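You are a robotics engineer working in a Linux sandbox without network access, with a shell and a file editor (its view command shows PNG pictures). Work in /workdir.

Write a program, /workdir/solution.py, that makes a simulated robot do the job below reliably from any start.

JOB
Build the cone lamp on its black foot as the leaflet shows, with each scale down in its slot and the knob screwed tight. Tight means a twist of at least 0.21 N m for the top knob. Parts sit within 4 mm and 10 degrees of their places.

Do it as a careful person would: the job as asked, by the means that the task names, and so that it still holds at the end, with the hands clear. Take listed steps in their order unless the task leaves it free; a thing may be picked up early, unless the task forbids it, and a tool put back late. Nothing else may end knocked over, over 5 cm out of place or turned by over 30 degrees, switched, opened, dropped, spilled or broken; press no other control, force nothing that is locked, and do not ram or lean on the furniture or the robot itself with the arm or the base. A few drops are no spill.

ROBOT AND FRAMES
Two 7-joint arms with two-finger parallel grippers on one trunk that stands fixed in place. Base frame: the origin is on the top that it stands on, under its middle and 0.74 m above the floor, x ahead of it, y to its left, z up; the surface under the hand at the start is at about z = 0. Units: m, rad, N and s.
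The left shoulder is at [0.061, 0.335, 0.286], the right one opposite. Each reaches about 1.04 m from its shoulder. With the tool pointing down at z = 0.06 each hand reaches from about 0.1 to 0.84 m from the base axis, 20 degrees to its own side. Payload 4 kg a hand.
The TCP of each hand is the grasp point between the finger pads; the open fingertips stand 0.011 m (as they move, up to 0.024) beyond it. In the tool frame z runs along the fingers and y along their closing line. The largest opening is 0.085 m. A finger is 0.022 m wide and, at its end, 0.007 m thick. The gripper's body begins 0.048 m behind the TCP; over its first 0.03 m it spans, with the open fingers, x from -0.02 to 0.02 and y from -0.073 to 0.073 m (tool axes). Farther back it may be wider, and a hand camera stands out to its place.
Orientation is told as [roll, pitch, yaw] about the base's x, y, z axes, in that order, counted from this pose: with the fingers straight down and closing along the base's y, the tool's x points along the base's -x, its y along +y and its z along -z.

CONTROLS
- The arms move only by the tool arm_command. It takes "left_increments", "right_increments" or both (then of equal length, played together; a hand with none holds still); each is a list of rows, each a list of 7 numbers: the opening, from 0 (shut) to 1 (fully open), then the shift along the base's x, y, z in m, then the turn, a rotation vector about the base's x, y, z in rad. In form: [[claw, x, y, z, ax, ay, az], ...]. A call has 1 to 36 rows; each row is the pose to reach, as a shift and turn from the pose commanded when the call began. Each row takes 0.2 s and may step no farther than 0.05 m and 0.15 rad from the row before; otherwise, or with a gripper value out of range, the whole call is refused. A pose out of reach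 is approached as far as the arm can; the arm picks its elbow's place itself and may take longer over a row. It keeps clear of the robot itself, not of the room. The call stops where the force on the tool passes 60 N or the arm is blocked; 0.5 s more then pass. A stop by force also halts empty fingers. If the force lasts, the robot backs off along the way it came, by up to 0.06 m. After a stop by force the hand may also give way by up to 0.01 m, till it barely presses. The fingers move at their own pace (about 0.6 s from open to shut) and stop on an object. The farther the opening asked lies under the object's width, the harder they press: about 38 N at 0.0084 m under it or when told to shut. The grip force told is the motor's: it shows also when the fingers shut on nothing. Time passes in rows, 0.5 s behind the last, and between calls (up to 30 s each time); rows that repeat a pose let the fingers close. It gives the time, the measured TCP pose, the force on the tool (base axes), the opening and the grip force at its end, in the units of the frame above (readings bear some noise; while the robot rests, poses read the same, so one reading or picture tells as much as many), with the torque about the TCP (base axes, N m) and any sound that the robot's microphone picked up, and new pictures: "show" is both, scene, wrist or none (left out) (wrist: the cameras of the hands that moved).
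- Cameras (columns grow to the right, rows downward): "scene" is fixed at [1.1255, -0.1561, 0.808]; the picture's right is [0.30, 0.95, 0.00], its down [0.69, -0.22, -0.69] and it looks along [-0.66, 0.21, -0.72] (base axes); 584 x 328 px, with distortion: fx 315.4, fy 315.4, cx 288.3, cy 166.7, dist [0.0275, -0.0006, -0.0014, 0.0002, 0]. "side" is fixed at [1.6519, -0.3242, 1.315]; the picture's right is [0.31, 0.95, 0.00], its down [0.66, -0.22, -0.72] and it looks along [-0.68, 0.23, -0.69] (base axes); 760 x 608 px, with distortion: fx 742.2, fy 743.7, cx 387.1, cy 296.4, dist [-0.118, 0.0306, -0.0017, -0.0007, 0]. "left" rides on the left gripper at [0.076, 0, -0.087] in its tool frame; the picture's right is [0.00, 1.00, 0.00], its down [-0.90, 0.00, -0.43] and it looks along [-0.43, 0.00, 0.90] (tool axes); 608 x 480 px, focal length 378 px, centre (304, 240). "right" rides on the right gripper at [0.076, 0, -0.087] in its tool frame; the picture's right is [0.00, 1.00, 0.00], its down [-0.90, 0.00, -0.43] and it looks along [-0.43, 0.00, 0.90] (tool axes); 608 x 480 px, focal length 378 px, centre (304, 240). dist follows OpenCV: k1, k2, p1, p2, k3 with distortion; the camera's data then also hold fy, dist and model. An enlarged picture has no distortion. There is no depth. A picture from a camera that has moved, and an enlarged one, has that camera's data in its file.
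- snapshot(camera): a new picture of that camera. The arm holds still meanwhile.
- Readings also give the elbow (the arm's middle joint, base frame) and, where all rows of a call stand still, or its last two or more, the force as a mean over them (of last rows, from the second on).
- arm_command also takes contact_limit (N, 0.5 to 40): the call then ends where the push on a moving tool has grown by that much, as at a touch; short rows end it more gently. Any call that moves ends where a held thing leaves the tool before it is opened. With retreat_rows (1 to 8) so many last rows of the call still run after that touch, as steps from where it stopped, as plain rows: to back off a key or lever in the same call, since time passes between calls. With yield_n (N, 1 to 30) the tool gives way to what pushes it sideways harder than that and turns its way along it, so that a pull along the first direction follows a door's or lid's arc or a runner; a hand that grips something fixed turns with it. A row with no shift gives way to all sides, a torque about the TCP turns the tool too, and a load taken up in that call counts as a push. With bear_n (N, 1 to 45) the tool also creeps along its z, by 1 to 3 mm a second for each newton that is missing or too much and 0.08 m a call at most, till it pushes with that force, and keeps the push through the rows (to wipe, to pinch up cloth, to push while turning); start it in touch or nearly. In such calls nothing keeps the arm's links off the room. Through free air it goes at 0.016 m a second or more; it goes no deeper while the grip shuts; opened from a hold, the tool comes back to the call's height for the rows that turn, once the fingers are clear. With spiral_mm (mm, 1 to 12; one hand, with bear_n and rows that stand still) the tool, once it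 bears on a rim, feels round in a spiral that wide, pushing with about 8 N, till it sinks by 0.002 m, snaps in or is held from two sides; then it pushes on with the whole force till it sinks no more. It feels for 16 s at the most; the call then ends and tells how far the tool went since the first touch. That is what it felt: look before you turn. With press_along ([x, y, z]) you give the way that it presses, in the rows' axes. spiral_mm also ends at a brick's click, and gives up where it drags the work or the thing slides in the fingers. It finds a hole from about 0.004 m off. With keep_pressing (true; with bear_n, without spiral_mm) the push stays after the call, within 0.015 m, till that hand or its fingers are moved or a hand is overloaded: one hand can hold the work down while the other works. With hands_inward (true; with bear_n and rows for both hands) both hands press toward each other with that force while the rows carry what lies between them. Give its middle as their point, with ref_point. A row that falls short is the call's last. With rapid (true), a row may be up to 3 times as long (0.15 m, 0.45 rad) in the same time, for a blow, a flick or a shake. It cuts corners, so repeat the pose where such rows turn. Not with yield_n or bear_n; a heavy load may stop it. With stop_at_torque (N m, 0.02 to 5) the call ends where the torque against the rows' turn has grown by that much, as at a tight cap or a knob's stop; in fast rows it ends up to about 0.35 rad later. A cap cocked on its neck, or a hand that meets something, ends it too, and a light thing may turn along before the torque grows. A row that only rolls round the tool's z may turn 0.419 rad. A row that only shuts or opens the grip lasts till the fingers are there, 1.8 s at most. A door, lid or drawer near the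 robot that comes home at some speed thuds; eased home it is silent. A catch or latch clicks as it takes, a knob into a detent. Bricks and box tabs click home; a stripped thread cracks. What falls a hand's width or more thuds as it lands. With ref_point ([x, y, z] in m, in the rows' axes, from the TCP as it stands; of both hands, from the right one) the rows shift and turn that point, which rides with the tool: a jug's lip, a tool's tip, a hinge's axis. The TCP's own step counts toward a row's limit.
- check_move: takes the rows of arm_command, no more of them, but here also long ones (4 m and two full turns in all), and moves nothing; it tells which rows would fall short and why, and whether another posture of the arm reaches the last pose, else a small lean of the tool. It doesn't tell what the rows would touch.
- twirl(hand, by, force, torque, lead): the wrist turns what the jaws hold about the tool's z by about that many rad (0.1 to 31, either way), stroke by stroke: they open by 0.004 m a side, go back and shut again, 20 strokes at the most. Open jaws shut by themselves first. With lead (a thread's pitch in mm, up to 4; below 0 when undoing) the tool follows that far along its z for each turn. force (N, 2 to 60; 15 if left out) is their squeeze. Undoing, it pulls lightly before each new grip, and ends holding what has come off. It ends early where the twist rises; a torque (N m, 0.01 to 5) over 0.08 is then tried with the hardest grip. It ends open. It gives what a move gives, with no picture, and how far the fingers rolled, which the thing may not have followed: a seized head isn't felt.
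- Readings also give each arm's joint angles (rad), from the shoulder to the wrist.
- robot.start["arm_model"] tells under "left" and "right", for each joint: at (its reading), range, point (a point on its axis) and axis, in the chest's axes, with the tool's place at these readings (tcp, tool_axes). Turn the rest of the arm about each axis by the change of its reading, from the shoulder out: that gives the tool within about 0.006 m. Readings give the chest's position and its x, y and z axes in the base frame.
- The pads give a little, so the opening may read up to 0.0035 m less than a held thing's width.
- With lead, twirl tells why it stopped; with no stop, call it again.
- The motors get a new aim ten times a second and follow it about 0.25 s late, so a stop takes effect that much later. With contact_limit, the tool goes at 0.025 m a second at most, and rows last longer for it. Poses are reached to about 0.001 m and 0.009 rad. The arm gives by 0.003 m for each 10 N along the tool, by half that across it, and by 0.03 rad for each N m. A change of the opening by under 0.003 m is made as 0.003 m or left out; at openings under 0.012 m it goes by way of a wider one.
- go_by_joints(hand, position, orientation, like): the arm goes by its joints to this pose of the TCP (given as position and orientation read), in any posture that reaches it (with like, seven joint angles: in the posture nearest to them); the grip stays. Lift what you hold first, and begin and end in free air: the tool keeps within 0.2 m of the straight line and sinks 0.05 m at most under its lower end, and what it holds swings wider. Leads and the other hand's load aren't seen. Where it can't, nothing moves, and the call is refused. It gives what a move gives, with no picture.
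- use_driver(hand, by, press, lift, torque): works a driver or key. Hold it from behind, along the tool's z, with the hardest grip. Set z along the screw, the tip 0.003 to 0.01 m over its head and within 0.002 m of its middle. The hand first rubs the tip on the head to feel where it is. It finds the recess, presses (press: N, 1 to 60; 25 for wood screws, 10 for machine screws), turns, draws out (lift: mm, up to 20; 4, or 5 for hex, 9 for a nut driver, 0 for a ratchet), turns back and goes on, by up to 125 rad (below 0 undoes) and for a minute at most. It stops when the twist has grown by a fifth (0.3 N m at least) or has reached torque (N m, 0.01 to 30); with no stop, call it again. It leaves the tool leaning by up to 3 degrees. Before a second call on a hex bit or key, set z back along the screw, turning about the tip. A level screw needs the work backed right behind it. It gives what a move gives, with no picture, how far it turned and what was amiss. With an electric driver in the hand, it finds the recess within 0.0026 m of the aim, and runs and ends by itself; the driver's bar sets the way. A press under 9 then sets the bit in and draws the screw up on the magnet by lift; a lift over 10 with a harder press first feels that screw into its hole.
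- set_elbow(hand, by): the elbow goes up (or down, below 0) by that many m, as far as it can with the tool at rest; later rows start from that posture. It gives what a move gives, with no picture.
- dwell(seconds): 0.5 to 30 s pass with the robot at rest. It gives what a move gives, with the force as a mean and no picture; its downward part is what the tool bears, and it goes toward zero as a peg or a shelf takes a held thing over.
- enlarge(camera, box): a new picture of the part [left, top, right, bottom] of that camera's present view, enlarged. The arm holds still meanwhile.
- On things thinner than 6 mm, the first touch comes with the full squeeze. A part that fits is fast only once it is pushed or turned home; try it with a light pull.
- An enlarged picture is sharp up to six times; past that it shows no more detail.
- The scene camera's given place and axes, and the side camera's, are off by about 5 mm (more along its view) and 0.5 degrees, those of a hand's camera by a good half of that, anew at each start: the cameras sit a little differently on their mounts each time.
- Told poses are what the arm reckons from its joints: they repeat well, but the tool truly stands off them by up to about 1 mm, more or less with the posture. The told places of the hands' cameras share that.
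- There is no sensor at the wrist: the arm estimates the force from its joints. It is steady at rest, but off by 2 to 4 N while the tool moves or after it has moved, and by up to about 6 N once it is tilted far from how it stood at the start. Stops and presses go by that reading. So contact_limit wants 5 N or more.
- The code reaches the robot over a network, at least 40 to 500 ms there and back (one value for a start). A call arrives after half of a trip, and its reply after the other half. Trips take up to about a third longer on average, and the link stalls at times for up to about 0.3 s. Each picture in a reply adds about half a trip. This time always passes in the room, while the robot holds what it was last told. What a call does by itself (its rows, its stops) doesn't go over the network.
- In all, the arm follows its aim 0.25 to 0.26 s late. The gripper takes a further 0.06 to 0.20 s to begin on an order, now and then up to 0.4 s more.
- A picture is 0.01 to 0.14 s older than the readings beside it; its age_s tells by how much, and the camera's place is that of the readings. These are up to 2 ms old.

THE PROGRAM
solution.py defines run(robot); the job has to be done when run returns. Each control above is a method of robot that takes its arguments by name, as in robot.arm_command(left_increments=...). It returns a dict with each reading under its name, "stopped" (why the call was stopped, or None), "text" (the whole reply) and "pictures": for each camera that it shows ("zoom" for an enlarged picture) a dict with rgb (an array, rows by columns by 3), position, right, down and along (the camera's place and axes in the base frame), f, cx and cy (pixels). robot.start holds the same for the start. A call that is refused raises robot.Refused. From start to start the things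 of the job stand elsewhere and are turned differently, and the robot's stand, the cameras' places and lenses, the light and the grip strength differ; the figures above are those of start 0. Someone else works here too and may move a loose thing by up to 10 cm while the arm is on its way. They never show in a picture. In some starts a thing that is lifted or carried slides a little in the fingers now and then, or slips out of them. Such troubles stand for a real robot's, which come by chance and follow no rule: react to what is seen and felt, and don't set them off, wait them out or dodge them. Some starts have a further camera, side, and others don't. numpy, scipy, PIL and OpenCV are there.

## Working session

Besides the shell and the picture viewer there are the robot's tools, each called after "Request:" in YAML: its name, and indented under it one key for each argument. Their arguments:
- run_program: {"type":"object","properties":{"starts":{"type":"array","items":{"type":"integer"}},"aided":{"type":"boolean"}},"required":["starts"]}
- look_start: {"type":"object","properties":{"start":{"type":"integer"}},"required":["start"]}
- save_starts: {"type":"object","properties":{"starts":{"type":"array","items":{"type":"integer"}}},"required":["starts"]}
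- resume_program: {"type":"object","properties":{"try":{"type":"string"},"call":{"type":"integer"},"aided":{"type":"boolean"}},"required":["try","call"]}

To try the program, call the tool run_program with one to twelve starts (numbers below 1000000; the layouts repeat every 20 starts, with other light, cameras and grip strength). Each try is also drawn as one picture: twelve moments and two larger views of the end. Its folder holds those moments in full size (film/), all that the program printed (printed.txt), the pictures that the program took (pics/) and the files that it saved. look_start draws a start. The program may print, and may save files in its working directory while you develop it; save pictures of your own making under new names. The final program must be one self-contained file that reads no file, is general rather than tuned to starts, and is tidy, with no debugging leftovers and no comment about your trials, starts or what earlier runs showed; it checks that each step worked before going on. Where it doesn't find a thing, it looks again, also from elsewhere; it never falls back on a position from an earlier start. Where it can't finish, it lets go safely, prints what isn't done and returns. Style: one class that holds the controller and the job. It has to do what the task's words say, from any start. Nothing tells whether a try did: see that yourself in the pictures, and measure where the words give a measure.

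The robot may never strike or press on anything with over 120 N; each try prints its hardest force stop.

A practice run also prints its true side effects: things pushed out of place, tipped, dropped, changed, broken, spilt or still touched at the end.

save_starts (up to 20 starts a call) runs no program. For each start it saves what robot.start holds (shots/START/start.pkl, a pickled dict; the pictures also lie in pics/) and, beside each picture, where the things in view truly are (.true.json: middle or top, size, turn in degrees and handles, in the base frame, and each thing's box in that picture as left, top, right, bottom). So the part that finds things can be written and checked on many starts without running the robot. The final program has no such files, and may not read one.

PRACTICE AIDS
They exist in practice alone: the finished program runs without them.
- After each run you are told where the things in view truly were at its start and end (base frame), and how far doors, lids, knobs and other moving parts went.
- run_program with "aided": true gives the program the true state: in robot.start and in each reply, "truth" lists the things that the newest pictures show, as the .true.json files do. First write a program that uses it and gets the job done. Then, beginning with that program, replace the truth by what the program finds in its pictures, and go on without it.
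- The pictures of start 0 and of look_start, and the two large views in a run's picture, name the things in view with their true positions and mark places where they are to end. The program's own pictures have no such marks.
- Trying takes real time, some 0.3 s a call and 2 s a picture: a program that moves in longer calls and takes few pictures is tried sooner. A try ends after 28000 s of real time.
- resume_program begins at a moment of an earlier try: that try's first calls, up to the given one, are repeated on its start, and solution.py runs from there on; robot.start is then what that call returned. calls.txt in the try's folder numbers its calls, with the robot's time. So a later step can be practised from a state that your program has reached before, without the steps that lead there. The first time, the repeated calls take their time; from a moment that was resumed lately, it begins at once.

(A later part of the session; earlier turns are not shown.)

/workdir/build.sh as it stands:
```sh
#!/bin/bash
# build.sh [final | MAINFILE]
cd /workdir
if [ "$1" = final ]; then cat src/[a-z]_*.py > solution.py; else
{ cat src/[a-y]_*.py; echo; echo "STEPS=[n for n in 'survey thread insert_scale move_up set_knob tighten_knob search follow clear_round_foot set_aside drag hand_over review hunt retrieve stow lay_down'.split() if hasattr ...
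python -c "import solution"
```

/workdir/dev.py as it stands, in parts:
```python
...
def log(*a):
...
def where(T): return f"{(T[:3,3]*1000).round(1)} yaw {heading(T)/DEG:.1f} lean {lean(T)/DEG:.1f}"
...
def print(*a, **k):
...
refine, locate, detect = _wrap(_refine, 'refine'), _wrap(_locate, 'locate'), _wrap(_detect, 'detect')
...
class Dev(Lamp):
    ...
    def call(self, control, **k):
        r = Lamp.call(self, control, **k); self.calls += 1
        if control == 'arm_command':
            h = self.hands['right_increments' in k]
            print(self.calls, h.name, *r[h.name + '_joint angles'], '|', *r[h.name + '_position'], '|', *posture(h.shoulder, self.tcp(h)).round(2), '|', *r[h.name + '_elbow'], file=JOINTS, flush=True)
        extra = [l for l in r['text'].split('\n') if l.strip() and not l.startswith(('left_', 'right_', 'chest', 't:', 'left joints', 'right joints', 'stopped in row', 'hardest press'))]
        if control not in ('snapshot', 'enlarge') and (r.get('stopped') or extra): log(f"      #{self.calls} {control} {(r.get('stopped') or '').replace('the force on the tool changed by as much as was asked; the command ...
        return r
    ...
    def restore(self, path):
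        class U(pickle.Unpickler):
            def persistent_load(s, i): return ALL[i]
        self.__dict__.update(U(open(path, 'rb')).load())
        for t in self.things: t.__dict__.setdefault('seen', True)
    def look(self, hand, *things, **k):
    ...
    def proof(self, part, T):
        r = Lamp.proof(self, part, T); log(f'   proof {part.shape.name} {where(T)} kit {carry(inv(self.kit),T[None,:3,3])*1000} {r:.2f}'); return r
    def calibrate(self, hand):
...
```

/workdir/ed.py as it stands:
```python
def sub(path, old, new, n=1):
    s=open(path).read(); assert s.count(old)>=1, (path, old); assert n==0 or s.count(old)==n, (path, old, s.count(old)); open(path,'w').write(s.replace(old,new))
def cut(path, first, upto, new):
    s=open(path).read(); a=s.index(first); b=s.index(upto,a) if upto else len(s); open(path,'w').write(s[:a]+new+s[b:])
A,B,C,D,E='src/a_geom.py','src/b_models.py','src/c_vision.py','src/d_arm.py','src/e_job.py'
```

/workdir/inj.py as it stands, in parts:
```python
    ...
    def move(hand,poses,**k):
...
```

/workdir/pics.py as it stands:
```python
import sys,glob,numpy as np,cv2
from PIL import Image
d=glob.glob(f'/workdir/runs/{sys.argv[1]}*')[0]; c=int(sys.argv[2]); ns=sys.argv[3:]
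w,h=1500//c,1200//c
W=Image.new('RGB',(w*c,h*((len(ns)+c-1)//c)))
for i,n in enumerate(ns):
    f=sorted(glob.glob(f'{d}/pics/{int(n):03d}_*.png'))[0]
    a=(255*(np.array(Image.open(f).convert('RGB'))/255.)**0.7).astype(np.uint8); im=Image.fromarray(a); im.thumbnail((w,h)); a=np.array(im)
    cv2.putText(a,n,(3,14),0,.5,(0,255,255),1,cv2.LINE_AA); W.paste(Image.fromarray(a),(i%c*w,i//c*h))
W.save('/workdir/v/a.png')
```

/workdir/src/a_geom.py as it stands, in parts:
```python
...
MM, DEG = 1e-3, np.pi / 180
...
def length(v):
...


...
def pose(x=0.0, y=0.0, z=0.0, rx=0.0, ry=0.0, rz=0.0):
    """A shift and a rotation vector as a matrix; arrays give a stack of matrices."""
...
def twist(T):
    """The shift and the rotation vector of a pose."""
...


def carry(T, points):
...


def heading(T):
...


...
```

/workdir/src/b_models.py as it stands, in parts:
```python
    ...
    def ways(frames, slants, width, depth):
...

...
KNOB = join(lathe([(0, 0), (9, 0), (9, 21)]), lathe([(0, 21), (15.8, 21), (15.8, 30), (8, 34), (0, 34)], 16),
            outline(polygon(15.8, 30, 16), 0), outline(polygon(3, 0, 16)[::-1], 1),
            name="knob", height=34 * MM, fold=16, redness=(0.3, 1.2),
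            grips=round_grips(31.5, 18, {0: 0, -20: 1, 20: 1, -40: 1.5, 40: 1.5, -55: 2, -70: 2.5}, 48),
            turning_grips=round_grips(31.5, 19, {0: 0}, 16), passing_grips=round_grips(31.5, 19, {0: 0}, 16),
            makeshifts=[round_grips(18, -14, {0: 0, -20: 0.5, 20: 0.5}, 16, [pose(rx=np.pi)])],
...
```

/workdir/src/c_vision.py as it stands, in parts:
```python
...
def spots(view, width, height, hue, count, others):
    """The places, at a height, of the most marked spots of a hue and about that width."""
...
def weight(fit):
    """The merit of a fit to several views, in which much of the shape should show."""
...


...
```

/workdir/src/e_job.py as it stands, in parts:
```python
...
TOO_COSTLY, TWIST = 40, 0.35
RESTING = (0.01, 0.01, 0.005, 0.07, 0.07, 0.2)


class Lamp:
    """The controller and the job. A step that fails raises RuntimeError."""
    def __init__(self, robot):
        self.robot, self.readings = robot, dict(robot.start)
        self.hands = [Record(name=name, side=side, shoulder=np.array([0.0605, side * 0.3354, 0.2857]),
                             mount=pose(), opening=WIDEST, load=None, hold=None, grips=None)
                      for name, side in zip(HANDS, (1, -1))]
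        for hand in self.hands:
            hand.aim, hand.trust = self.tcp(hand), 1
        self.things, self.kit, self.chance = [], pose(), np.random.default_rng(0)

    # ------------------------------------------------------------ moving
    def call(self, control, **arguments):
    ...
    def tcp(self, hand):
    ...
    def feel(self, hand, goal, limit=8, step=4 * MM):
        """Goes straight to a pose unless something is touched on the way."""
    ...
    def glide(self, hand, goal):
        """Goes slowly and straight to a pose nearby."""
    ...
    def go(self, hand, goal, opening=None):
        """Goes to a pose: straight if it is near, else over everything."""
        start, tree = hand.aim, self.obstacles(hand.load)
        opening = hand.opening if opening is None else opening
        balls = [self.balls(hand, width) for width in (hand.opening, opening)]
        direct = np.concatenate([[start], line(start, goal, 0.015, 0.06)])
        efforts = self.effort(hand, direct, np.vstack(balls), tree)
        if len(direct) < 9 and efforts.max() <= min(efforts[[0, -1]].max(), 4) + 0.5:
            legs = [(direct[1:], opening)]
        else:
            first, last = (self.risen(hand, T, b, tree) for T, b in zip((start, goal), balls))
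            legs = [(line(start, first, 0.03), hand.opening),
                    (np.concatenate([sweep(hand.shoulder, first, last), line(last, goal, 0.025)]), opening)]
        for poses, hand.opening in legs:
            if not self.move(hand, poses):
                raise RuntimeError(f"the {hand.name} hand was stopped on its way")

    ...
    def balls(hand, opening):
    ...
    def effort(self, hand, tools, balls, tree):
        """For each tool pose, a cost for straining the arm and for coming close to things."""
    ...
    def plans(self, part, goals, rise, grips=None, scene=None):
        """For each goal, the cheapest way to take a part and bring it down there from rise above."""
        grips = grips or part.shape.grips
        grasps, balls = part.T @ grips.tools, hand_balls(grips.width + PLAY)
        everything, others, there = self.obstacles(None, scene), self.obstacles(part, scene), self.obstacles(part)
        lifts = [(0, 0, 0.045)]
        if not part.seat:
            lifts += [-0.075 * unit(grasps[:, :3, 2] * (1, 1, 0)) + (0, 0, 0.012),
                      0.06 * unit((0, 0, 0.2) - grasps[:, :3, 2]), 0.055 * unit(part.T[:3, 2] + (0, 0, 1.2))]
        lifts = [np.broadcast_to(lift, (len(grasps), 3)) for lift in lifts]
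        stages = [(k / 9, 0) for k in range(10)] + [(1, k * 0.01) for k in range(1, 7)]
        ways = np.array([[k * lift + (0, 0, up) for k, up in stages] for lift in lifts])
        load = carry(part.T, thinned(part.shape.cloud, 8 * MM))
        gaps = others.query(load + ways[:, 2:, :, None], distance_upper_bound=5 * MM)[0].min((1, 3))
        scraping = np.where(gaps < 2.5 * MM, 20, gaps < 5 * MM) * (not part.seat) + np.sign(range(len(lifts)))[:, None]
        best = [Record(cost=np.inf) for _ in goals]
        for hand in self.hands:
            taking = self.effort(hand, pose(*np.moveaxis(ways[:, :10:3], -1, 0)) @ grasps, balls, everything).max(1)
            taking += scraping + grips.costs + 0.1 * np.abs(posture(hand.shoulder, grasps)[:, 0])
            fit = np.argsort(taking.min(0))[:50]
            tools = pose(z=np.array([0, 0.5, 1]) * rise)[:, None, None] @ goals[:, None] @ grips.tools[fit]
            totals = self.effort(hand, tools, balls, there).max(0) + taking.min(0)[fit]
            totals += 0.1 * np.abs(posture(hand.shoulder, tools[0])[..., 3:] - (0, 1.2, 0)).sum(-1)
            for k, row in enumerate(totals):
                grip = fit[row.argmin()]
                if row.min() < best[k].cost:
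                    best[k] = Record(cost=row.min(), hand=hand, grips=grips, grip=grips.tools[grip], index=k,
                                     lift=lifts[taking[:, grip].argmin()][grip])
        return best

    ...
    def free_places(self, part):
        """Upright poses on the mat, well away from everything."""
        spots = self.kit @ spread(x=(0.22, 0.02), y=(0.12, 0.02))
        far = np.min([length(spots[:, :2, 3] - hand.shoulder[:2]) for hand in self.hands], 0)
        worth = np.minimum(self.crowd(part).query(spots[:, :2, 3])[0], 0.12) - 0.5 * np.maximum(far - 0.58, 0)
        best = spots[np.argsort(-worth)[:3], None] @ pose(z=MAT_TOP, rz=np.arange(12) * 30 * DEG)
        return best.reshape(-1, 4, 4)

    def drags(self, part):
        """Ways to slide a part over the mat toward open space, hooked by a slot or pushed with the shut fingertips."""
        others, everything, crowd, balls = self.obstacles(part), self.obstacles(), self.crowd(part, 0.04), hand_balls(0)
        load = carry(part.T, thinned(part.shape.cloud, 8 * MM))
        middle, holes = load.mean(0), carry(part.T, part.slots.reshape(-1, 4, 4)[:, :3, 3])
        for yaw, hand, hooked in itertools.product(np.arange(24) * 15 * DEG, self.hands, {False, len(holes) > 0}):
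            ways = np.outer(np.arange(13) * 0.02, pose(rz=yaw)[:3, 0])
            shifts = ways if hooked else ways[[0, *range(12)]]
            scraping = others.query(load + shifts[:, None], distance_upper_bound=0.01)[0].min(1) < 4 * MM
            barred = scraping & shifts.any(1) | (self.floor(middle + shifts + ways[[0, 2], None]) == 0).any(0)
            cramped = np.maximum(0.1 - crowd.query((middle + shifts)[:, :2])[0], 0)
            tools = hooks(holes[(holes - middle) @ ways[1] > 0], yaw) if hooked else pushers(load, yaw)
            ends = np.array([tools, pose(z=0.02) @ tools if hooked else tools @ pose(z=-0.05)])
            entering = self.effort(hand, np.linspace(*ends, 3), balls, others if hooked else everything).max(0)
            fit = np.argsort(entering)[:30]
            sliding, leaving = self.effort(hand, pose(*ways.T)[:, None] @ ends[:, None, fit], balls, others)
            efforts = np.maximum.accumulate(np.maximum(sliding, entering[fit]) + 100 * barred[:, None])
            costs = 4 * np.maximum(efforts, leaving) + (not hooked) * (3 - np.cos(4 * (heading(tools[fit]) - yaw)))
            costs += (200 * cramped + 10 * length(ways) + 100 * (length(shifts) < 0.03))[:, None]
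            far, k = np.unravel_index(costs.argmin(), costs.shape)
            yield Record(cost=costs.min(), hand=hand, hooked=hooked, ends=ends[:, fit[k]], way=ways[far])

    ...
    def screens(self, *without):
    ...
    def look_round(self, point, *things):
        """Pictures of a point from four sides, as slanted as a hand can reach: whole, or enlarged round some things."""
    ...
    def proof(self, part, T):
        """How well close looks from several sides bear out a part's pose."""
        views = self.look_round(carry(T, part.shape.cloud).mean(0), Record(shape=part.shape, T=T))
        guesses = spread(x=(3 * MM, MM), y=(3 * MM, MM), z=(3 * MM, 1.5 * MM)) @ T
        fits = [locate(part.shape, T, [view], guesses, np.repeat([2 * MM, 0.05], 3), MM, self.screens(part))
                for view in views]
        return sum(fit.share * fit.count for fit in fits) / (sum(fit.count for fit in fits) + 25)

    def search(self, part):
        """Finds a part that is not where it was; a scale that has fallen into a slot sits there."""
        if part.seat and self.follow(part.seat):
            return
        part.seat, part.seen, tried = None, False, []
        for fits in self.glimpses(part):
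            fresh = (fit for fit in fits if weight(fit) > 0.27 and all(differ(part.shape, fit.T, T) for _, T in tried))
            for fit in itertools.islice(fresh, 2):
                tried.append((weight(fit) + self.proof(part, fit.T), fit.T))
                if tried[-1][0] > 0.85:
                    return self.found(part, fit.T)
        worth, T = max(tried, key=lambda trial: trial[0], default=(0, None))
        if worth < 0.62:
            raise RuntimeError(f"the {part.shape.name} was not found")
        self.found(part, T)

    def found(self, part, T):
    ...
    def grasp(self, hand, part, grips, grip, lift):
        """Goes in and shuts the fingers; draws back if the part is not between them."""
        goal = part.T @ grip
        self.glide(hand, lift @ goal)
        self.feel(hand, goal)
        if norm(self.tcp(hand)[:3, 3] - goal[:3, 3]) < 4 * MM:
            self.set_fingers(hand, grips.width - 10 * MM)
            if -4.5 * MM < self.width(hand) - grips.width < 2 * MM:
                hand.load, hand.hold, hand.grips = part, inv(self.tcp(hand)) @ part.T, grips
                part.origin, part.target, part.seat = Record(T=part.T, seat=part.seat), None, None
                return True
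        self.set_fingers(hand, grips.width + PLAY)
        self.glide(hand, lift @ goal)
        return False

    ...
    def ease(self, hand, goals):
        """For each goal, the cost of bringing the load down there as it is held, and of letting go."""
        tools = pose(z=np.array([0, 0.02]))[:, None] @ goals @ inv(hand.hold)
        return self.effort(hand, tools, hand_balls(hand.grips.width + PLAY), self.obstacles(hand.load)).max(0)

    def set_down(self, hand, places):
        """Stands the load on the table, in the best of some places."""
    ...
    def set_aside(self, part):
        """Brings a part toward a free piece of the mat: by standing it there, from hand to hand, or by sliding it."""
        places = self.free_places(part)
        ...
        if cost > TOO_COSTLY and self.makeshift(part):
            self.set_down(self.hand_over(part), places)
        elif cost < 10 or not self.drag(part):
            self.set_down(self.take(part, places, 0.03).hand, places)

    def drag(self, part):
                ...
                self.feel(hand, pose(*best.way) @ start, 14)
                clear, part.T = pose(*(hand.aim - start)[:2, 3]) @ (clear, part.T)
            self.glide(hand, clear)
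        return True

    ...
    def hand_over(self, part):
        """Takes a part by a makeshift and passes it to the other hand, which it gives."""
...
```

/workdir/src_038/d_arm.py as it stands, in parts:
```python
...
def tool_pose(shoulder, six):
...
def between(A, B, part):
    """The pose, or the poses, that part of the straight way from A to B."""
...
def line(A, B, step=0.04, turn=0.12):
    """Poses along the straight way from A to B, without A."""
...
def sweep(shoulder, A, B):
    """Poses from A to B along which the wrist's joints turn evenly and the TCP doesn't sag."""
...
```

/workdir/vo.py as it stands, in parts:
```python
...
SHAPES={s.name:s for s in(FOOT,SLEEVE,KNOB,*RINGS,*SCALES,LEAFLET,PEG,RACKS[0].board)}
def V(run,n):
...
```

```bash
cd /workdir && cat > x11.py <<'E'
def MAIN(d):
    L=d.hands[0]; L.opening=0
    def snap(tag):
        d.call('enlarge',camera='scene',box=[230,40,500,260]); builtins.print(tag,d.readings['left_position'],d.readings['left_force'])
    snap('clear')
    for p in [(0.4138,0.0986,0.0342),(0.394,0.079,0.034),(0.3736,0.0597,0.0333),(0.4009,0.0859,0.0506),(0.401,0.086,0.09),(0.401,0.086,0.13),(0.401,0.086,0.17),(0.401,0.086,0.22)]:
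        T=L.aim.copy(); T[:3,3]=p; d.move(L,line(L.aim,T,0.006)); snap(p)
E
./build.sh x11.py
```

```text
(no output)
```

Request:
resume_program:
  try: "044_start119"
  call: 640

```text
start 119: the program ran to its end; ended at 1297 s after 17 calls; force stops 0; side effects: none; picture: runs/045_start119/film.png
truly, at the start (base frame, m): light sleeve middle [0.346, -0.073, 0.052], turned -142.0 degrees; large lamp ring middle [0.651, -0.064, 0.029], turned 135.0 degrees; large veneer scale middle [0.743, -0.135, 0.069], turned 135.0 degrees; large veneer scale middle [0.673, -0.206, 0.069], turned 135.0 degrees; large veneer scale middle [0.602, -0.277, 0.069], turned 135.0 degrees; large veneer scale middle [0.791, -0.183, 0.069], turned -45.0 degrees; large veneer scale middle [0.72, -0.253, 0.069], turned -45.0 degrees; large veneer scale middle [0.65, -0.324, 0.069], turned -45.0 degrees; medium lamp ring middle [0.487, -0.177, 0.027], turned 110.0 degrees; medium veneer scale middle [0.28, 0.328, 0.078], turned 135.0 degrees; medium veneer scale middle [0.209, 0.258, 0.078], turned 135.0 degrees; medium veneer scale middle [0.138, 0.187, 0.078], turned 135.0 degrees; medium veneer scale middle [0.335, 0.273, 0.078], turned -45.0 degrees; medium veneer scale middle [0.265, 0.202, 0.078], turned -45.0 degrees; medium veneer scale middle [0.194, 0.131, 0.078], turned -45.0 degrees; small lamp ring middle [0.553, 0.151, 0.014], turned -74.0 degrees
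truly, at the end (base frame, m): light sleeve middle [0.444, -0.004, 0.072], turned -173.0 degrees; large lamp ring middle [0.444, -0.004, 0.134], turned -168.0 degrees; large veneer scale middle [0.506, 0.009, 0.092], turned 11.0 degrees; large veneer scale middle [0.464, 0.056, 0.092], turned 71.0 degrees; large veneer scale middle [0.401, 0.043, 0.092], turned 132.0 degrees; large veneer scale middle [0.424, -0.064, 0.092], turned -108.0 degrees; large veneer scale middle [0.486, -0.051, 0.092], turned -48.0 degrees; medium lamp ring middle [0.444, -0.004, 0.172], turned 12.0 degrees; medium veneer scale middle [0.388, 0.014, 0.141], turned 163.0 degrees; medium veneer scale middle [0.4, -0.043, 0.141], turned -138.0 degrees; medium veneer scale middle [0.488, 0.036, 0.141], turned 42.0 degrees; medium veneer scale middle [0.456, -0.062, 0.141], turned -78.0 degrees; medium veneer scale middle [0.5, -0.022, 0.141], turned -18.0 degrees; medium veneer scale middle [0.432, 0.054, 0.141], turned 102.0 degrees; small lamp ring middle [0.444, -0.004, 0.194], turned 12.0 degrees; small veneer scale middle [0.414, 0.029, 0.186], turned 133.0 degrees
clear [0.4467, 0.1281, 0.058] [1.7, -6.6, 1.0]
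(0.4138, 0.0986, 0.0342) [0.4118, 0.0998, 0.0343] [0.1, -4.3, -1.1]
(0.394, 0.079, 0.034) [0.3939, 0.0791, 0.0332] [-0.8, -3.4, -2.4]
(0.3736, 0.0597, 0.0333) [0.3734, 0.0612, 0.0328] [0.5, -3.3, -2.7]
(0.4009, 0.0859, 0.0506) [0.3999, 0.0852, 0.0486] [-2.6, -8.8, -8.8]
(0.401, 0.086, 0.09) [0.4005, 0.0856, 0.0777] [0.6, -7.5, -32.0]
(0.401, 0.086, 0.13) [0.4017, 0.0862, 0.1296] [2.5, -8.2, -33.9]
(0.401, 0.086, 0.17) [0.4008, 0.0863, 0.1832] [0.0, -4.6, -1.8]
(0.401, 0.086, 0.22) [0.4012, 0.0865, 0.2196] [0.0, -5.2, -2.8]
```

```bash
cd /workdir; cat > x11.py <<'E'
def MAIN(d):
    L=d.hands[0]; L.opening=0.0215
    def snap(tag):
        d.call('enlarge',camera='scene',box=[200,60,520,300]); builtins.print(tag,d.readings['left_position'],d.readings['left_force'],d.readings['left_wrist_torque'],d.readings['stopped'])
    snap('top')
    T=tool_pose(L.shoulder,np.array([-0.3,0.58,-0.09,-1.69,1.3,-2.21])); T[:3,3]=(0.6057,-0.1405,0.1563); T=between(L.aim,T,1.4)
    d.feel(L,T,15); snap('low'); builtins.print(d.tcp(L).round(2)*100)
E
./build.sh x11.py; python pics.py 045_start119 3 2>&1 | tail -2; ls runs/045_start119/pics | tail -12; sed -n '938,941p' runs/044_start119/calls.txt | cut -c1-150
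```

```text
    ~~~~~~~~~~~~~~~~^^^^^^^^^^^^^^^^
ValueError: cannot write empty image
710_zoom.json
710_zoom.png
712_zoom.json
712_zoom.png
714_zoom.json
714_zoom.png
716_zoom.json
716_zoom.png
718_zoom.json
718_zoom.png
720_zoom.json
720_zoom.png
938 1998.9 s arm_command
939 2001.6 s arm_command
940 2004.3 s arm_command
941 2006.3 s arm_command
```

Request:
resume_program:
  try: "044_start119"
  call: 939

```text
start 119: the program ran to its end; ended at 2013 s after 4 calls; force stops 0; side effects: lamp medium is still touched; lamp knob is still touched; picture: runs/046_start119/film.png
truly, at the start (base frame, m): light sleeve middle [0.346, -0.073, 0.052], turned -142.0 degrees; large lamp ring middle [0.651, -0.064, 0.029], turned 135.0 degrees; large veneer scale middle [0.743, -0.135, 0.069], turned 135.0 degrees; large veneer scale middle [0.673, -0.206, 0.069], turned 135.0 degrees; large veneer scale middle [0.602, -0.277, 0.069], turned 135.0 degrees; large veneer scale middle [0.791, -0.183, 0.069], turned -45.0 degrees; large veneer scale middle [0.72, -0.253, 0.069], turned -45.0 degrees; large veneer scale middle [0.65, -0.324, 0.069], turned -45.0 degrees; medium lamp ring middle [0.487, -0.177, 0.027], turned 110.0 degrees; medium veneer scale middle [0.28, 0.328, 0.078], turned 135.0 degrees; medium veneer scale middle [0.209, 0.258, 0.078], turned 135.0 degrees; medium veneer scale middle [0.138, 0.187, 0.078], turned 135.0 degrees; medium veneer scale middle [0.335, 0.273, 0.078], turned -45.0 degrees; medium veneer scale middle [0.265, 0.202, 0.078], turned -45.0 degrees; medium veneer scale middle [0.194, 0.131, 0.078], turned -45.0 degrees; small lamp ring middle [0.553, 0.151, 0.014], turned -74.0 degrees
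truly, at the end (base frame, m): light sleeve middle [0.458, 0.01, 0.072], turned -175.0 degrees; large lamp ring middle [0.458, 0.009, 0.134], turned -170.0 degrees; large veneer scale middle [0.52, 0.02, 0.092], turned 11.0 degrees; large veneer scale middle [0.48, 0.069, 0.092], turned 70.0 degrees; large veneer scale middle [0.418, 0.059, 0.092], turned 128.0 degrees; large veneer scale middle [0.436, -0.051, 0.092], turned -110.0 degrees; large veneer scale middle [0.499, -0.039, 0.092], turned -49.0 degrees; medium lamp ring middle [0.458, 0.009, 0.172], turned 10.0 degrees; medium veneer scale middle [0.402, 0.03, 0.142], turned 159.0 degrees; medium veneer scale middle [0.412, -0.029, 0.142], turned -140.0 degrees; medium veneer scale middle [0.503, 0.048, 0.141], turned 40.0 degrees; medium veneer scale middle [0.468, -0.049, 0.141], turned -79.0 degrees; medium veneer scale middle [0.512, -0.009, 0.14], turned -20.0 degrees; medium veneer scale middle [0.447, 0.068, 0.142], turned 100.0 degrees; small lamp ring middle [0.458, 0.009, 0.194], turned 10.0 degrees; small veneer scale middle [0.43, 0.043, 0.187], turned 130.0 degrees
top [0.6157, -0.1571, 0.2723] [4.5, -4.8, -1.2] [0.38, 0.44, -0.51] None
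low [0.6069, -0.1391, 0.1402] [5.5, -5.7, -1.6] [0.38, 0.62, -0.64] None
[[-100.    2.   -5.   61.]
 [   5.   18.  -98.  -14.]
 [  -1.  -98.  -18.   14.]
 [   0.    0.    0.  100.]]
```

```bash
cd /workdir && cat src/c_vision.py
```

```text
# ---------------------------------------------------------------- pictures

NO_FIT = Record(T=pose(), share=0.0, count=0)


def faces_of(things):
    return [carry(thing.T, thing.shape.faces) for thing in things]


def project(view, points):
    seen = (points - view.T[:3, 3]) @ view.T[:3, :3]
    return seen[..., :2] / np.maximum(seen[..., 2:], 1e-3) * view.f + view.centre


def onto(view, pixels, height):
    """Where the rays of pixels meet a level plane."""
    rays = np.c_[(pixels - view.centre) / view.f, np.ones(len(pixels))] @ view.T[:3, :3].T
    return view.T[:3, 3] + rays * (height - view.T[2, 3]) / rays[:, 2:]


def inside(view, pixels):
    return ((pixels > 3) & (pixels < np.array(view.rgb.shape[1::-1]) - 4)).all(-1)


def covered(view, points, faces):
    """Which points lie behind one of the triangles."""
    eye = view.T[:3, 3]
    if not len(points):
        return np.zeros(0, bool)
    pixels, corners = project(view, points), project(view, faces)
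    corners = faces[((corners.max(1) > pixels.min(0)) & (corners.min(1) < pixels.max(0))).all(1)] - eye
    planes = np.cross(corners[:, [1, 2, 0]], corners[:, [2, 0, 1]])
    volume = (planes[:, 0] * corners[:, 0]).sum(1)
    planes = (planes / np.where(np.abs(volume) < 1e-14, np.inf, volume)[:, None, None]).astype(np.float32)
    rays = (points - eye - 1.5 * MM * unit(points - eye)).astype(np.float32)
    a, b, c = (rays @ planes[:, k].T for k in range(3))
    return ((a > 0) & (b > 0) & (c > 0) & (a + b + c > 1)).any(1)


def visible(view, shape, T, others=()):
    """The edge samples of a shape that show in a view."""
    edges = shape.edges
    sight = carry(inv(T), view.T[None, :3, 3]) - edges[:, :3]
    edges = edges[(edges[:, 6:9] * sight).sum(1) * (edges[:, 9:12] * sight).sum(1) <= 0]
    edges = evenly(edges[inside(view, project(view, carry(T, edges[:, :3])))], 400)
    faces = np.concatenate([carry(T, shape.faces), view.fingers, *others])
    return edges[~covered(view, carry(T, edges[:, :3]), faces)]


def traced(view, edges, T):
    """The pixels of edge samples and their normals in the picture."""
    local = (inv(view.T) @ T).astype(np.float32)
    seen = carry(local, edges[:, :3].astype(np.float32))
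    tangent = edges[:, 3:6].astype(np.float32) @ np.swapaxes(local[..., :3, :3], -1, -2)
    flat = seen[..., :2] / np.maximum(seen[..., 2:], 1e-3)
    along = unit(tangent[..., :2] - flat * tangent[..., 2:])
    return flat * np.float32(view.f) + view.centre.astype(np.float32), along[..., ::-1] * np.float32([-1, 1])


def contrast(change, tone):
    return length(change) * (tone * (change[..., 0] + change[..., 1]) >= 0)


def resolution(view, T):
    """Pixels to the metre at a pose."""
    return view.f / max((T[:3, 3] - view.T[:3, 3]) @ view.T[:3, 2], 0.02)


def support(view, edges, poses, slack):
    """For many poses, how well the picture has edges within some pixels of the samples."""
    shrink = 2 ** max(0, round(np.log2(max(slack, 1e-3)) * 2) / 2)
    if shrink not in view.slopes:
        small = cv2.resize(view.root, None, fx=1 / shrink, fy=1 / shrink, interpolation=cv2.INTER_AREA)
        small = cv2.GaussianBlur(small, (0, 0), 0.6)
        view.slopes[shrink] = [cv2.Sobel(small, cv2.CV_32F, k, 1 - k) / 4 for k in (1, 0)]
    scores = []
    for chunk in np.array_split(poses, len(poses) // 2000 + 1):
        pixels, normal = traced(view, edges, chunk)
        spots = ((pixels + 0.5) / shrink - 0.5).astype(np.float32)
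        gx, gy = (cv2.remap(slope, spots, None, cv2.INTER_LINEAR) for slope in view.slopes[shrink])
        nx, ny = normal[..., :1].astype(np.float32), normal[..., 1:].astype(np.float32)
        gain = contrast(gx * nx + gy * ny, edges[:, 12]) - length(gx * ny - gy * nx)
        scores.append((gain / (np.abs(gain) + 1.0)).mean(1))
    return np.concatenate(scores)


def probe(view, edges, T, reach):
    """Looks across each edge sample for the picture's edge: its pixel, normal and strength."""
    pixels, normal = traced(view, edges, T)
    steps = np.arange(-int(reach) - 4, int(reach) + 5)
    lines = pixels[:, None] + steps[:, None] * normal[:, None]
    aside = normal[:, None, ::-1] * [1, -1]
    before, at, after = (cv2.remap(view.root, (lines + k * aside).astype(np.float32), None, cv2.INTER_LINEAR,
                                   borderMode=cv2.BORDER_REPLICATE) for k in (-1.5, 0, 1.5))
    profile = (before + at + after) / 3
    strength = contrast(profile[:, 2:] - profile[:, :-2], edges[:, 12:])
    askew = length(after - before)[:, 2:-2]
    peaks = (strength[:, 1:-1] >= strength[:, 2:]) & (strength[:, 1:-1] >= strength[:, :-2])
    clean = np.maximum(strength[:, 1:-1] - 0.8 * askew, 0) * peaks
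    likely = np.sqrt(clean) * np.exp(-0.5 * (steps[2:-2] / (0.6 * reach + 0.5)) ** 2)
    best, rows = likely.argmax(1), np.arange(len(edges))
    a, b, c = (strength[rows, best + k] for k in range(3))
    offset = steps[best + 2] + np.clip(0.5 * (a - c) / np.minimum(a - 2 * b + c, -1e-6), -0.5, 0.5)
    return pixels + offset[:, None] * normal, normal, clean[rows, best]


def misfit(view, edges, T, found):
    return ((project(view, carry(T, edges[:, :3])) - found[0]) * found[1]).sum(-1)


def plausible(shape, T, views, others):
    """Whether a loose shape is above the table, and a view shows a fair part of it about as red as it should be."""
    if not hasattr(shape, "redness"):
        return True
    samples, faces, redness = carry(T, evenly(shape.cloud, 150)), [carry(T, shape.faces), *others], []
    for view in views:
        points = samples[inside(view, project(view, samples))]
        points = points[~covered(view, points, np.concatenate([view.fingers, *faces]))]
        columns, rows = np.round(project(view, points)).astype(int).T
        redness.append(2 * np.log(view.root[rows, columns, 0] / view.root[rows, columns, 1]))
    low, high = shape.redness
    return (samples[:, 2].min() > -6 * MM and max(map(len, redness)) > 18
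            and low < np.percentile(np.concatenate(redness), 65) < high)


def refine(shape, T, views, give, slack, others=()):
    """Fits a pose to the edges in the views.

    give tells how far each of the pose's own six coordinates may plausibly change. The result
    holds the pose, the number of edge samples that should show and the share of them that do.
    """
    steps = pose(*(1e-5 * np.vstack([np.zeros(6), np.eye(6)])).T)
    prior, change, start = np.diag(np.asarray(give, float) ** -2), np.zeros(6), T
    for k, part in enumerate((1, 0.7, 0.45, 0.25, 0, 0)):
        if k % 2 == 0:
            shown = [(view, edges) for view in views for edges in [visible(view, shape, T, others)] if len(edges) > 7]
        if not shown:
            return Record(T=start, share=0.0, count=0)
        reaches = [max(2, part * slack * resolution(view, T)) for view, _ in shown]
        found = [probe(view, edges, T, reach) for (view, edges), reach in zip(shown, reaches)]
        width = np.concatenate([np.full(len(f[2]), reach / 4) for f, reach in zip(found, reaches)])
        strength = np.concatenate([f[2] for f in found])
        for _ in range(4):
            trial = start @ pose(*change) @ steps
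            errors = np.hstack([misfit(view, edges, trial, f) for (view, edges), f in zip(shown, found)])
            slope = (errors[1:] - errors[0]) / 1e-5
            weight = strength ** 2 / (strength ** 2 + 0.5) / (width ** 2 + errors[0] ** 2) / 4
            change -= np.linalg.solve((slope * weight) @ slope.T + prior, (slope * weight) @ errors[0] + prior @ change)
        T = start @ pose(*change)
    hits = np.exp(-0.5 * errors[0] ** 2) * np.clip(strength / 0.5 - 0.4, 0, 1)
    return Record(T=T, share=hits.mean(), count=len(hits))


def spots(view, width, height, hue, count, others):
    """The places, at a height, of the most marked spots of a hue and about that width."""
    sigma = width * view.f / max(view.T[2, 3] - height, 0.05) / 2.8
    shrink = max(1.0, sigma / 4)
    shade = np.log(view.root) @ np.float32(hue)
    shade = cv2.resize(shade, None, fx=1 / shrink, fy=1 / shrink, interpolation=cv2.INTER_AREA)
    inner, outer = (cv2.GaussianBlur(shade, (0, 0), k * sigma / shrink) for k in (0.8, 1.3))
    mark = inner - outer
    rows, columns = np.nonzero((mark == cv2.dilate(mark, np.ones((7, 7)))) & (mark > 0.005))
    pixels = (np.c_[columns, rows][np.argsort(-mark[rows, columns])] + 0.5) * shrink - 0.5
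    places = onto(view, pixels[:5 * count], height)
    return places[~covered(view, places, np.concatenate([view.fingers, *others]))][:count]


def best_poses(shape, T, guesses, view, slack, count, others=(), edges=None):
    """The few guesses, unlike each other, that the picture supports best."""
    edges = visible(view, shape, T, others) if edges is None else edges
    if len(edges) < 8 or not len(guesses):
        return [T]
    for samples, keep in ((31, 1500), (150, 100)):
        if len(guesses) > keep or keep == 100:
            scores = support(view, evenly(edges, samples), guesses, slack * resolution(view, T))
            guesses = guesses[np.argsort(-scores)[:keep]]
    chosen = []
    while len(guesses) and len(chosen) < count:
        chosen.append(guesses[0])
        gaps = cKDTree(carry(guesses[0], edges[:, :3])).query(carry(guesses, evenly(edges, 20)[:, :3]))[0]
        guesses = guesses[gaps.mean(1) > slack + MM]
    return chosen


def merit(fit):
    return fit.share * fit.count / (fit.count + 25)


def weight(fit):
    """The merit of a fit to several views, in which much of the shape should show."""
    return fit.share * fit.count / (fit.count + 150)


def locate(shape, T, views, guesses, give, slack, others=()):
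    """The best fit among guesses round a pose."""
    starts = best_poses(shape, T, guesses, views[-1], slack, 3, others)
    return max((refine(shape, start, views, give, 2 * slack, others) for start in starts), key=merit)


def detect(shape, views, level, give, others=()):
    """Searches whole pictures for a shape that rests at a level, and gives the best fit."""
    fits = []
    for rest, mark, width, hue in shape.rests:
        mark = carry(rest, np.array([mark]) * MM)[0]
        lying, upright = pose(*-mark) @ rest, abs(rest[2, 2]) > 0.99
        step = min(7.5 * DEG, 3.5 * MM / norm(carry(lying, shape.edges[:, :3])[:, :2], axis=1).mean())
        fold, stray = shape.fold if upright else 1, (1.5 + width / 7) * MM
        turns = np.arange(0, 2 * np.pi / fold, step) if fold else np.zeros(1)
        shifts = spread(x=(stray, 2.5 * MM) if upright else (shape.height / 3, shape.height / 17), y=(stray, 2.5 * MM))
        above = Record(T=pose(z=0.45, rx=np.pi), f=300, centre=300, rgb=np.zeros((600, 600)), fingers=NO_FACES)
        edges = visible(above, shape, lying)
        for view in views:
            places = spots(view, width * MM, level + mark[2], hue, 40 if upright else 12, others)
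            guesses = pose(*places.T)[:, None, None] @ pose(rz=turns)[:, None] @ shifts @ lying
            middle = pose(*onto(view, view.centre[None], level + mark[2])[0])
            for T in best_poses(shape, middle, guesses.reshape(-1, 4, 4), view, 2.5 * MM, 3, edges=edges):
                fits.append(refine(shape, T, [view], give, 5 * MM, others))
    likely = (fit for fit in sorted(fits, key=merit, reverse=True) if plausible(shape, fit.T, views, others))
    fits = [refine(shape, fit.T, views, give, 4 * MM, others) for fit in itertools.islice(likely, 5)]
    fits = [fit for fit in fits if plausible(shape, fit.T, views, others)]
    return max(fits, key=merit, default=NO_FIT)


def unexplained(view, known):
    """The depth of the known things in a view, and for eight directions the way to an edge that is not theirs."""
    slopes = np.array([cv2.Sobel(view.root, cv2.CV_32F, k, 1 - k) for k in (1, 0)])
    gx, gy = np.take_along_axis(slopes, (slopes ** 2).sum(0).argmax(-1)[None, ..., None], -1)[..., 0]
    faint = 70 + 150 * np.median(np.hypot(gx, gy))
    edges = cv2.Canny(np.int16(gx * 100), np.int16(gy * 100), faint, 2 * faint, L2gradient=True)
    depth, screens = np.full(edges.shape, 9, np.float32), faces_of(known)
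    for thing in known:
        for pixel in project(view, carry(thing.T, visible(view, thing.shape, thing.T, screens)[:, :3])):
            cv2.circle(edges, np.int32(pixel + 0.5), 3, 0, -1)
        points = carry(thing.T, thing.shape.cloud)
        np.minimum.at(depth, cells_of(view, project(view, points)), (points - view.T[:3, 3]) @ view.T[:3, 2])
    depth = np.pad(cv2.erode(depth, np.ones((5, 5)))[1:-1, 1:-1], 1)
    for corners in project(view, view.fingers):
        cv2.fillConvexPoly(depth, np.int32(corners), 0)
    askew = np.cos(2 * np.arctan2(gy, gx) - np.arange(8)[:, None, None] * np.pi / 4) < 0.8
    return depth, np.array([cv2.distanceTransform(np.uint8(blank), cv2.DIST_L2, 3) for blank in askew | (edges == 0)])


def cells_of(view, pixels):
    return tuple(np.int32(np.clip(pixels[..., 1 - k] + 0.5, 0, view.rgb.shape[k] - 1)) for k in (0, 1))


def nearness(view, depth, distances, edges, poses, slack):
    """For many poses, how much nearer than by chance the samples in sight lie to such edges."""
    near, scores = np.exp(-0.5 * (distances / slack) ** 2), []
    near -= cv2.GaussianBlur(near.mean(0), (0, 0), 3 * slack + 6)
    for chunk in np.array_split(poses, len(poses) // 2000 + 1):
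        pixels, normal = traced(view, edges, chunk)
        direction = np.int32(np.arctan2(normal[..., 1], normal[..., 0]) * (8 / np.pi) + 8.5) % 8
        axis, cells = (inv(view.T) @ chunk)[:, 2], cells_of(view, pixels)
        in_sight = axis[:, :3] @ edges[:, :3].T + axis[:, 3:] < depth[cells] + (5 + slack) * MM
        scores.append((near[(direction, *cells)] * in_sight).mean(1))
    return np.concatenate(scores)


def tumbled(shape, views, perches, reach, known, chance):
    """Fits of a shape that may lie any way: on the mat within reach of the first perch, or caught on one."""
    middle, flips = pose(*shape.cloud.mean(0)), pose(0, 0, 0, *np.pi * np.linalg.eigh(np.cov(shape.cloud.T))[1])
    centred, maps = moved(inv(middle), shape), [(view, *unexplained(view, known)) for view in views]
    edges = evenly(thinned(centred.edges[~centred.edges[:, 6:12].any(1)], 10 * MM), 36)
    lying = any_way(chance, 250000)
    lying[:, :2, 3] = chance.normal(perches[0][:2, 3], reach, (len(lying), 2))
    lying[:, 2, 3] = MAT_TOP - (lying[:, 2, :3] @ thinned(centred.cloud, 15 * MM).T).min(1)
    caught = [T @ pose(*chance.normal(0, (0.008, 0.008, 0.004, 0.2, 0.5, 0.3), (30000, 6)).T) @ middle for T in perches]
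    fits, screens = [], faces_of(known)
    for poses in (lying, np.concatenate(caught)):
        for slack, keep in ((8, 1500), (6, 1200), (5, 800), (4, 600), (3, 400), (2, 300), (1.5, 12)):
            poses = poses[np.argsort(-sum(nearness(*seen, edges, poses, slack) for seen in maps))]
            kinds = np.round(np.c_[poses[:, :3, 3] / 0.015, 1.5 * poses[:, :3, 0], 1.5 * poses[:, :3, 2]])
            best = poses[np.sort(np.unique(kinds, axis=0, return_index=True)[1])[:keep]]
            jolts = chance.normal(0, np.repeat([0.5 * MM, 0.016], 3) * slack, (30, len(best), 6))
            poses = np.concatenate([best, *(best @ flips[:, None]), *(best @ pose(*np.moveaxis(jolts, -1, 0)))])
        fits += [refine(shape, T @ inv(middle), views, np.repeat([5 * MM, 0.1], 3), 3 * MM, screens) for T in best]
    taken = cKDTree(np.concatenate([carry(thing.T, thing.shape.cloud) for thing in known]))
    return [fit for fit in fits if np.median(taken.query(carry(fit.T, shape.cloud))[0]) > 4 * MM
            and plausible(shape, fit.T, views, screens)]
```

```bash
cd /workdir && cat > e42.py <<'E'
from ed import *
# tight legs are felt
sub(E,'''            legs = [(line(start, first, 0.03), hand.opening),
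                    (np.concatenate([sweep(hand.shoulder, first, last), line(last, goal, 0.025)]), opening)]
        for poses, hand.opening in legs:
            if not self.move(hand, poses):
''','''            legs = [(line(start, first, 0.03), hand.opening), (sweep(hand.shoulder, first, last), opening),
                    (line(last, goal, 0.02), opening)]
        for poses, hand.opening in legs:
            tight = self.effort(hand, poses, self.balls(hand, hand.opening), tree).max() > 10
            if not self.move(hand, poses, **({"contact_limit": 20} if tight else {})):
''')
sub(E,'''"""Goes to a pose: straight if it is near, else over everything."""''','''"""Goes to a pose: straight if it is near, else over everything, and by feel where the way is tight."""''')
# drags: rise checked, push backs out the way it came
sub(E,'''            entering = self.effort(hand, np.linspace(*ends, 3), balls, others if hooked else everything).max(0)
            fit = np.argsort(entering)[:30]
            sliding, leaving = self.effort(hand, pose(*ways.T)[:, None] @ ends[:, None, fit], balls, others)
''','''            entry = np.concatenate([np.linspace(*ends, 3), DESCENT[1:] @ ends[1]])
            entering = self.effort(hand, entry, balls, others if hooked else everything).max(0)
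            fit = np.argsort(entering)[:30]
            along = pose(*ways.T)[:, None] @ entry[:None if hooked else 1, None, fit]
            sliding = self.effort(hand, along, balls, others)
''')
sub(E,'np.maximum(sliding, entering[fit]) + 100','np.maximum(sliding[0], entering[fit]) + 100')
sub(E,'''            costs = 4 * np.maximum(efforts, leaving) + (not hooked) * (3 - np.cos(4 * (heading(tools[fit]) - yaw)))
''','''            costs = 4 * np.maximum(efforts, sliding.max(0))
            costs += (not hooked) * (3 - np.cos(4 * (heading(tools[fit]) - yaw)))
''')
sub(E,'''RESTING = (0.01, 0.01, 0.005, 0.07, 0.07, 0.2)
''','''RESTING = (0.01, 0.01, 0.005, 0.07, 0.07, 0.2)
DESCENT = pose(z=np.arange(6) * 0.025)[:, None]
''')
sub(E,'''                clear, part.T = pose(*(hand.aim - start)[:2, 3]) @ (clear, part.T)
            self.glide(hand, clear)
''','''                slid = pose(*(hand.aim - start)[:2, 3])
                part.T, clear = slid @ part.T, slid @ clear if best.hooked else clear
                self.glide(hand, clear if best.hooked else start)
            self.glide(hand, clear)
''')
# ease
sub(E,'''        tools = pose(z=np.array([0, 0.02]))[:, None] @ goals @ inv(hand.hold)
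''','''        tools = DESCENT @ goals @ inv(hand.hold)
''')
sub(E,'''        far = np.min([length(spots[:, :2, 3] - hand.shoulder[:2]) for hand in self.hands], 0)
''','''        hands = [hand for hand in self.hands if hand.load is part] or self.hands
        far = np.min([length(spots[:, :2, 3] - hand.shoulder[:2]) for hand in hands], 0)
''')
sub(E,'''            self.set_down(self.hand_over(part), places)
''','''            self.set_down(self.hand_over(part), self.free_places(part))
''')
# proof refines the pose
sub(E,'''        """How well close looks from several sides bear out a part's pose."""
        views = self.look_round(carry(T, part.shape.cloud).mean(0), Record(shape=part.shape, T=T))
''','''        """How well close looks from several sides bear out a part's pose, and the pose that they give."""
        views = self.look_round(carry(T, part.shape.cloud).mean(0), Record(shape=part.shape, T=T))
        T = refine(part.shape, T, views, np.repeat([5 * MM, 0.1], 3), 7 * MM, self.screens(part)).T
''')
sub(E,'''(sum(fit.count for fit in fits) + 25)
''','''(sum(fit.count for fit in fits) + 25), T
''')
sub(E,'''                tried.append((weight(fit) + self.proof(part, fit.T), fit.T))
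                if tried[-1][0] > 0.85:
                    return self.found(part, fit.T)
''','''                worth, T = self.proof(part, fit.T)
                tried.append((worth + weight(fit), fit.T))
                if tried[-1][0] > 0.85:
                    return self.found(part, T)
''')
sub('dev.py',"r = Lamp.proof(self, part, T); log(f'   proof {part.shape.name} {where(T)} kit {carry(inv(self.kit),T[None,:3,3])*1000} {r:.2f}'); return r","r = Lamp.proof(self, part, T); log(f'   proof {part.shape.name} {where(r[1])} kit {carry(inv(self.kit),r[1][None,:3,3])*1000} moved {norm((r[1]-T)[:3,3])*1000:.1f} {r[0]:.2f}'); return r")
sub('dev.py',"'stopped in row', 'hardest press'))","'stopped in row', 'hardest press', 'stops so far'))")
E
python e42.py && cat > t29.py <<'E'
from vo import *
for ns,T in (((99,100,101,102),pose(.3677,.0513,.0043,rz=14.3*DEG)),((143,144,145,146),pose(.5147,-.6481,.0309,rz=9.9*DEG)@pose(rx=np.pi))):
    views=[V('044',n) for n in ns]
    scr=[carry(t,SHAPES[n].faces) for n,t in views[0].things if n!='knob']
    for s in (4,7,10):
        f=refine(KNOB,T,views,np.repeat([5*MM,.1],3),s*MM,scr); print(s,where(f.T),f.share,f.count)
E
python t29.py; cat t27.py
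```

```text
4 [367.5  51.3   9.1] yaw 15.5 lean 0.4 0.6193037347857767 375
7 [367.5  51.3   9.1] yaw 15.5 lean 0.4 0.6224134974346406 373
10 [367.5  51.3   9.1] yaw 15.5 lean 0.4 0.6260160644019195 375
4 [ 513.4 -645.4   33.9] yaw 5.9 lean 179.6 0.4860090014231439 603
7 [ 513.4 -645.4   34. ] yaw 5.7 lean 179.6 0.48398972990279343 603
10 [ 513.4 -645.4   34. ] yaw 5.8 lean 179.6 0.4811231975009786 604
from vo import *
import time, multiprocessing as mp
which=sys.argv[1]
run,n={'knob':('040_start119',544),'ring':('040_start119',None),'sleeve':('040_start119',None),'medium':('040_start119',None)}[which]
import re
L=open('runs/040_start119/log.txt').read()
if n is None: n=int(re.search(r'thread '+{'ring':'small ring','sleeve':'sleeve','medium':'medium ring'}[which]+r' #(\d+)',L)[1])
def job(xy):
    d=state(run,n); part={'knob':d.knob,'ring':d.rings[2],'sleeve':d.sleeve,'medium':d.rings[1]}[which]
    rng=np.random.default_rng(abs(hash(xy))%10000)
    rest=part.shape.rests[rng.choice([0,1,2,2,2]) if which=='knob' else -1][0]
    T=pose(z=MAT_TOP,rz=rng.uniform(0,7))@rest; c=carry(T,part.shape.cloud).mean(0)
    part.T=d.kit@pose(xy[0]-c[0],xy[1]-c[1])@T
    if d.obstacles(part).query(carry(part.T,part.shape.cloud))[0].min()<2*MM or norm((part.T-d.foot.T)[:2,3])<.05: return '#'
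    goals=d.foot.T@pose(z=POST_TOP,rz=np.arange(12)*30*DEG)
    if which=='sleeve': goals=np.concatenate([goals,goals@pose(z=SLEEVE.height,rx=np.pi)])
    for k in range(4):
        if d.plan(part,goals,.01).cost<TOO_COSTLY or d.plan(part,d.free_places(part),.03).cost<TOO_COSTLY or d.makeshift(part): return '.123'[k]
        b=min(d.drags(part),key=lambda c:c.cost)
        if b.cost>TOO_COSTLY: return 'X' if k==0 else 'x'
        part.T=pose(*(b.way-.02*unit(b.way)*(not b.hooked)))@part.T
    return '4'
if __name__=='__main__':
    xs=np.arange(-.39,.40,.03); ys=np.arange(.15,-.16,-.03); t=time.time()
    with mp.Pool(os.cpu_count()) as p: r=p.map(job,[(x,y) for y in ys for x in xs],1)
    print(which,round(time.time()-t)); print('\n'.join(' '.join(r[i*len(xs):(i+1)*len(xs)]) for i in range(len(ys))))
```

```bash
cd /workdir && cat > e43.py <<'E'
from ed import *
sub(E,'''        self.things, self.kit, self.chance = [], pose(), np.random.default_rng(0)
''','''        self.things, self.kit, self.chance, self.misgrips = [], pose(), np.random.default_rng(0), []
''')
sub(E,'''        best = [Record(cost=np.inf) for _ in goals]
''','''        failed = sum(3 * (length(twist(inv(T) @ grasps) / np.repeat([0.04, 0.5], 3)) < 1) for T in self.misgrips)
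        best = [Record(cost=np.inf) for _ in goals]
''')
sub(E,"taking += scraping + grips.costs + 0.1","taking += scraping + failed + grips.costs + 0.1")
sub(E,'''                part.origin, part.target, part.seat = Record(T=part.T, seat=part.seat), None, None
                return True
''','''                part.origin, part.target, part.seat = Record(T=part.T, seat=part.seat), None, None
                self.misgrips.clear()
                return True
        self.misgrips.append(goal)
''')
sub('dev.py',"        for t in self.things: t.__dict__.setdefault('seen', True)","        for t in self.things: t.__dict__.setdefault('seen', True)")
E
python e43.py; grep -n "def length" -A3 src/a_geom.py; grep -n "def twist" -A8 src/a_geom.py; grep -n "def state" -A10 vo.py
```

```text
25:def length(v):
26-    return np.sqrt(np.einsum("...i,...i", v, v))
27-
28-
47:def twist(T):
48-    """The shift and the rotation vector of a pose."""
49-    return np.concatenate([T[..., :3, 3], Rotation.from_matrix(T[..., :3, :3]).as_rotvec()], -1)
50-
51-
52-def carry(T, points):
53-    return np.asarray(points) @ np.swapaxes(T[..., :3, :3], -1, -2) + T[..., None, :3, 3]
54-
55-
49:def state(run,n):
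50-    class U(pickle.Unpickler):
51-        def persistent_load(s,i): return ALL[i]
52-    d=Lamp.__new__(Lamp); d.__dict__.update(U(open(glob.glob(f'/workdir/runs/{run}*')[0]+f'/state{n}.pkl','rb')).load()); return d
```

```bash
cd /workdir && sed -i 's/d=Lamp.__new__(Lamp); d.__dict__/d=Lamp.__new__(Lamp); d.misgrips=[]; d.__dict__/' vo.py && cat t28.py; grep -l '^drag' runs/0*/log.txt | head -20
```

```text
from vo import *
ims=[];ns=[94,95,97,106,107,109]
for n in ns:
    v=V('042_start119',n); u=project(v,np.array([[.383,.045,.02]]))[0].astype(int)
    im=(255*(v.rgb/255.)**.55).astype(np.uint8); im=np.pad(im,((80,80),(80,80),(0,0)))[u[1]+20:u[1]+140,u[0]+5:u[0]+155]; ims.append(cv2.resize(im,None,fx=3,fy=3,interpolation=cv2.INTER_CUBIC))
sheet(ims,3,375,300,ns)
runs/029_start17/log.txt
runs/032_start37/log.txt
runs/033_start37/log.txt
runs/034_start57/log.txt
runs/035_start57/log.txt
runs/042_start119/log.txt
runs/043_start119/log.txt
runs/044_start119/log.txt
```

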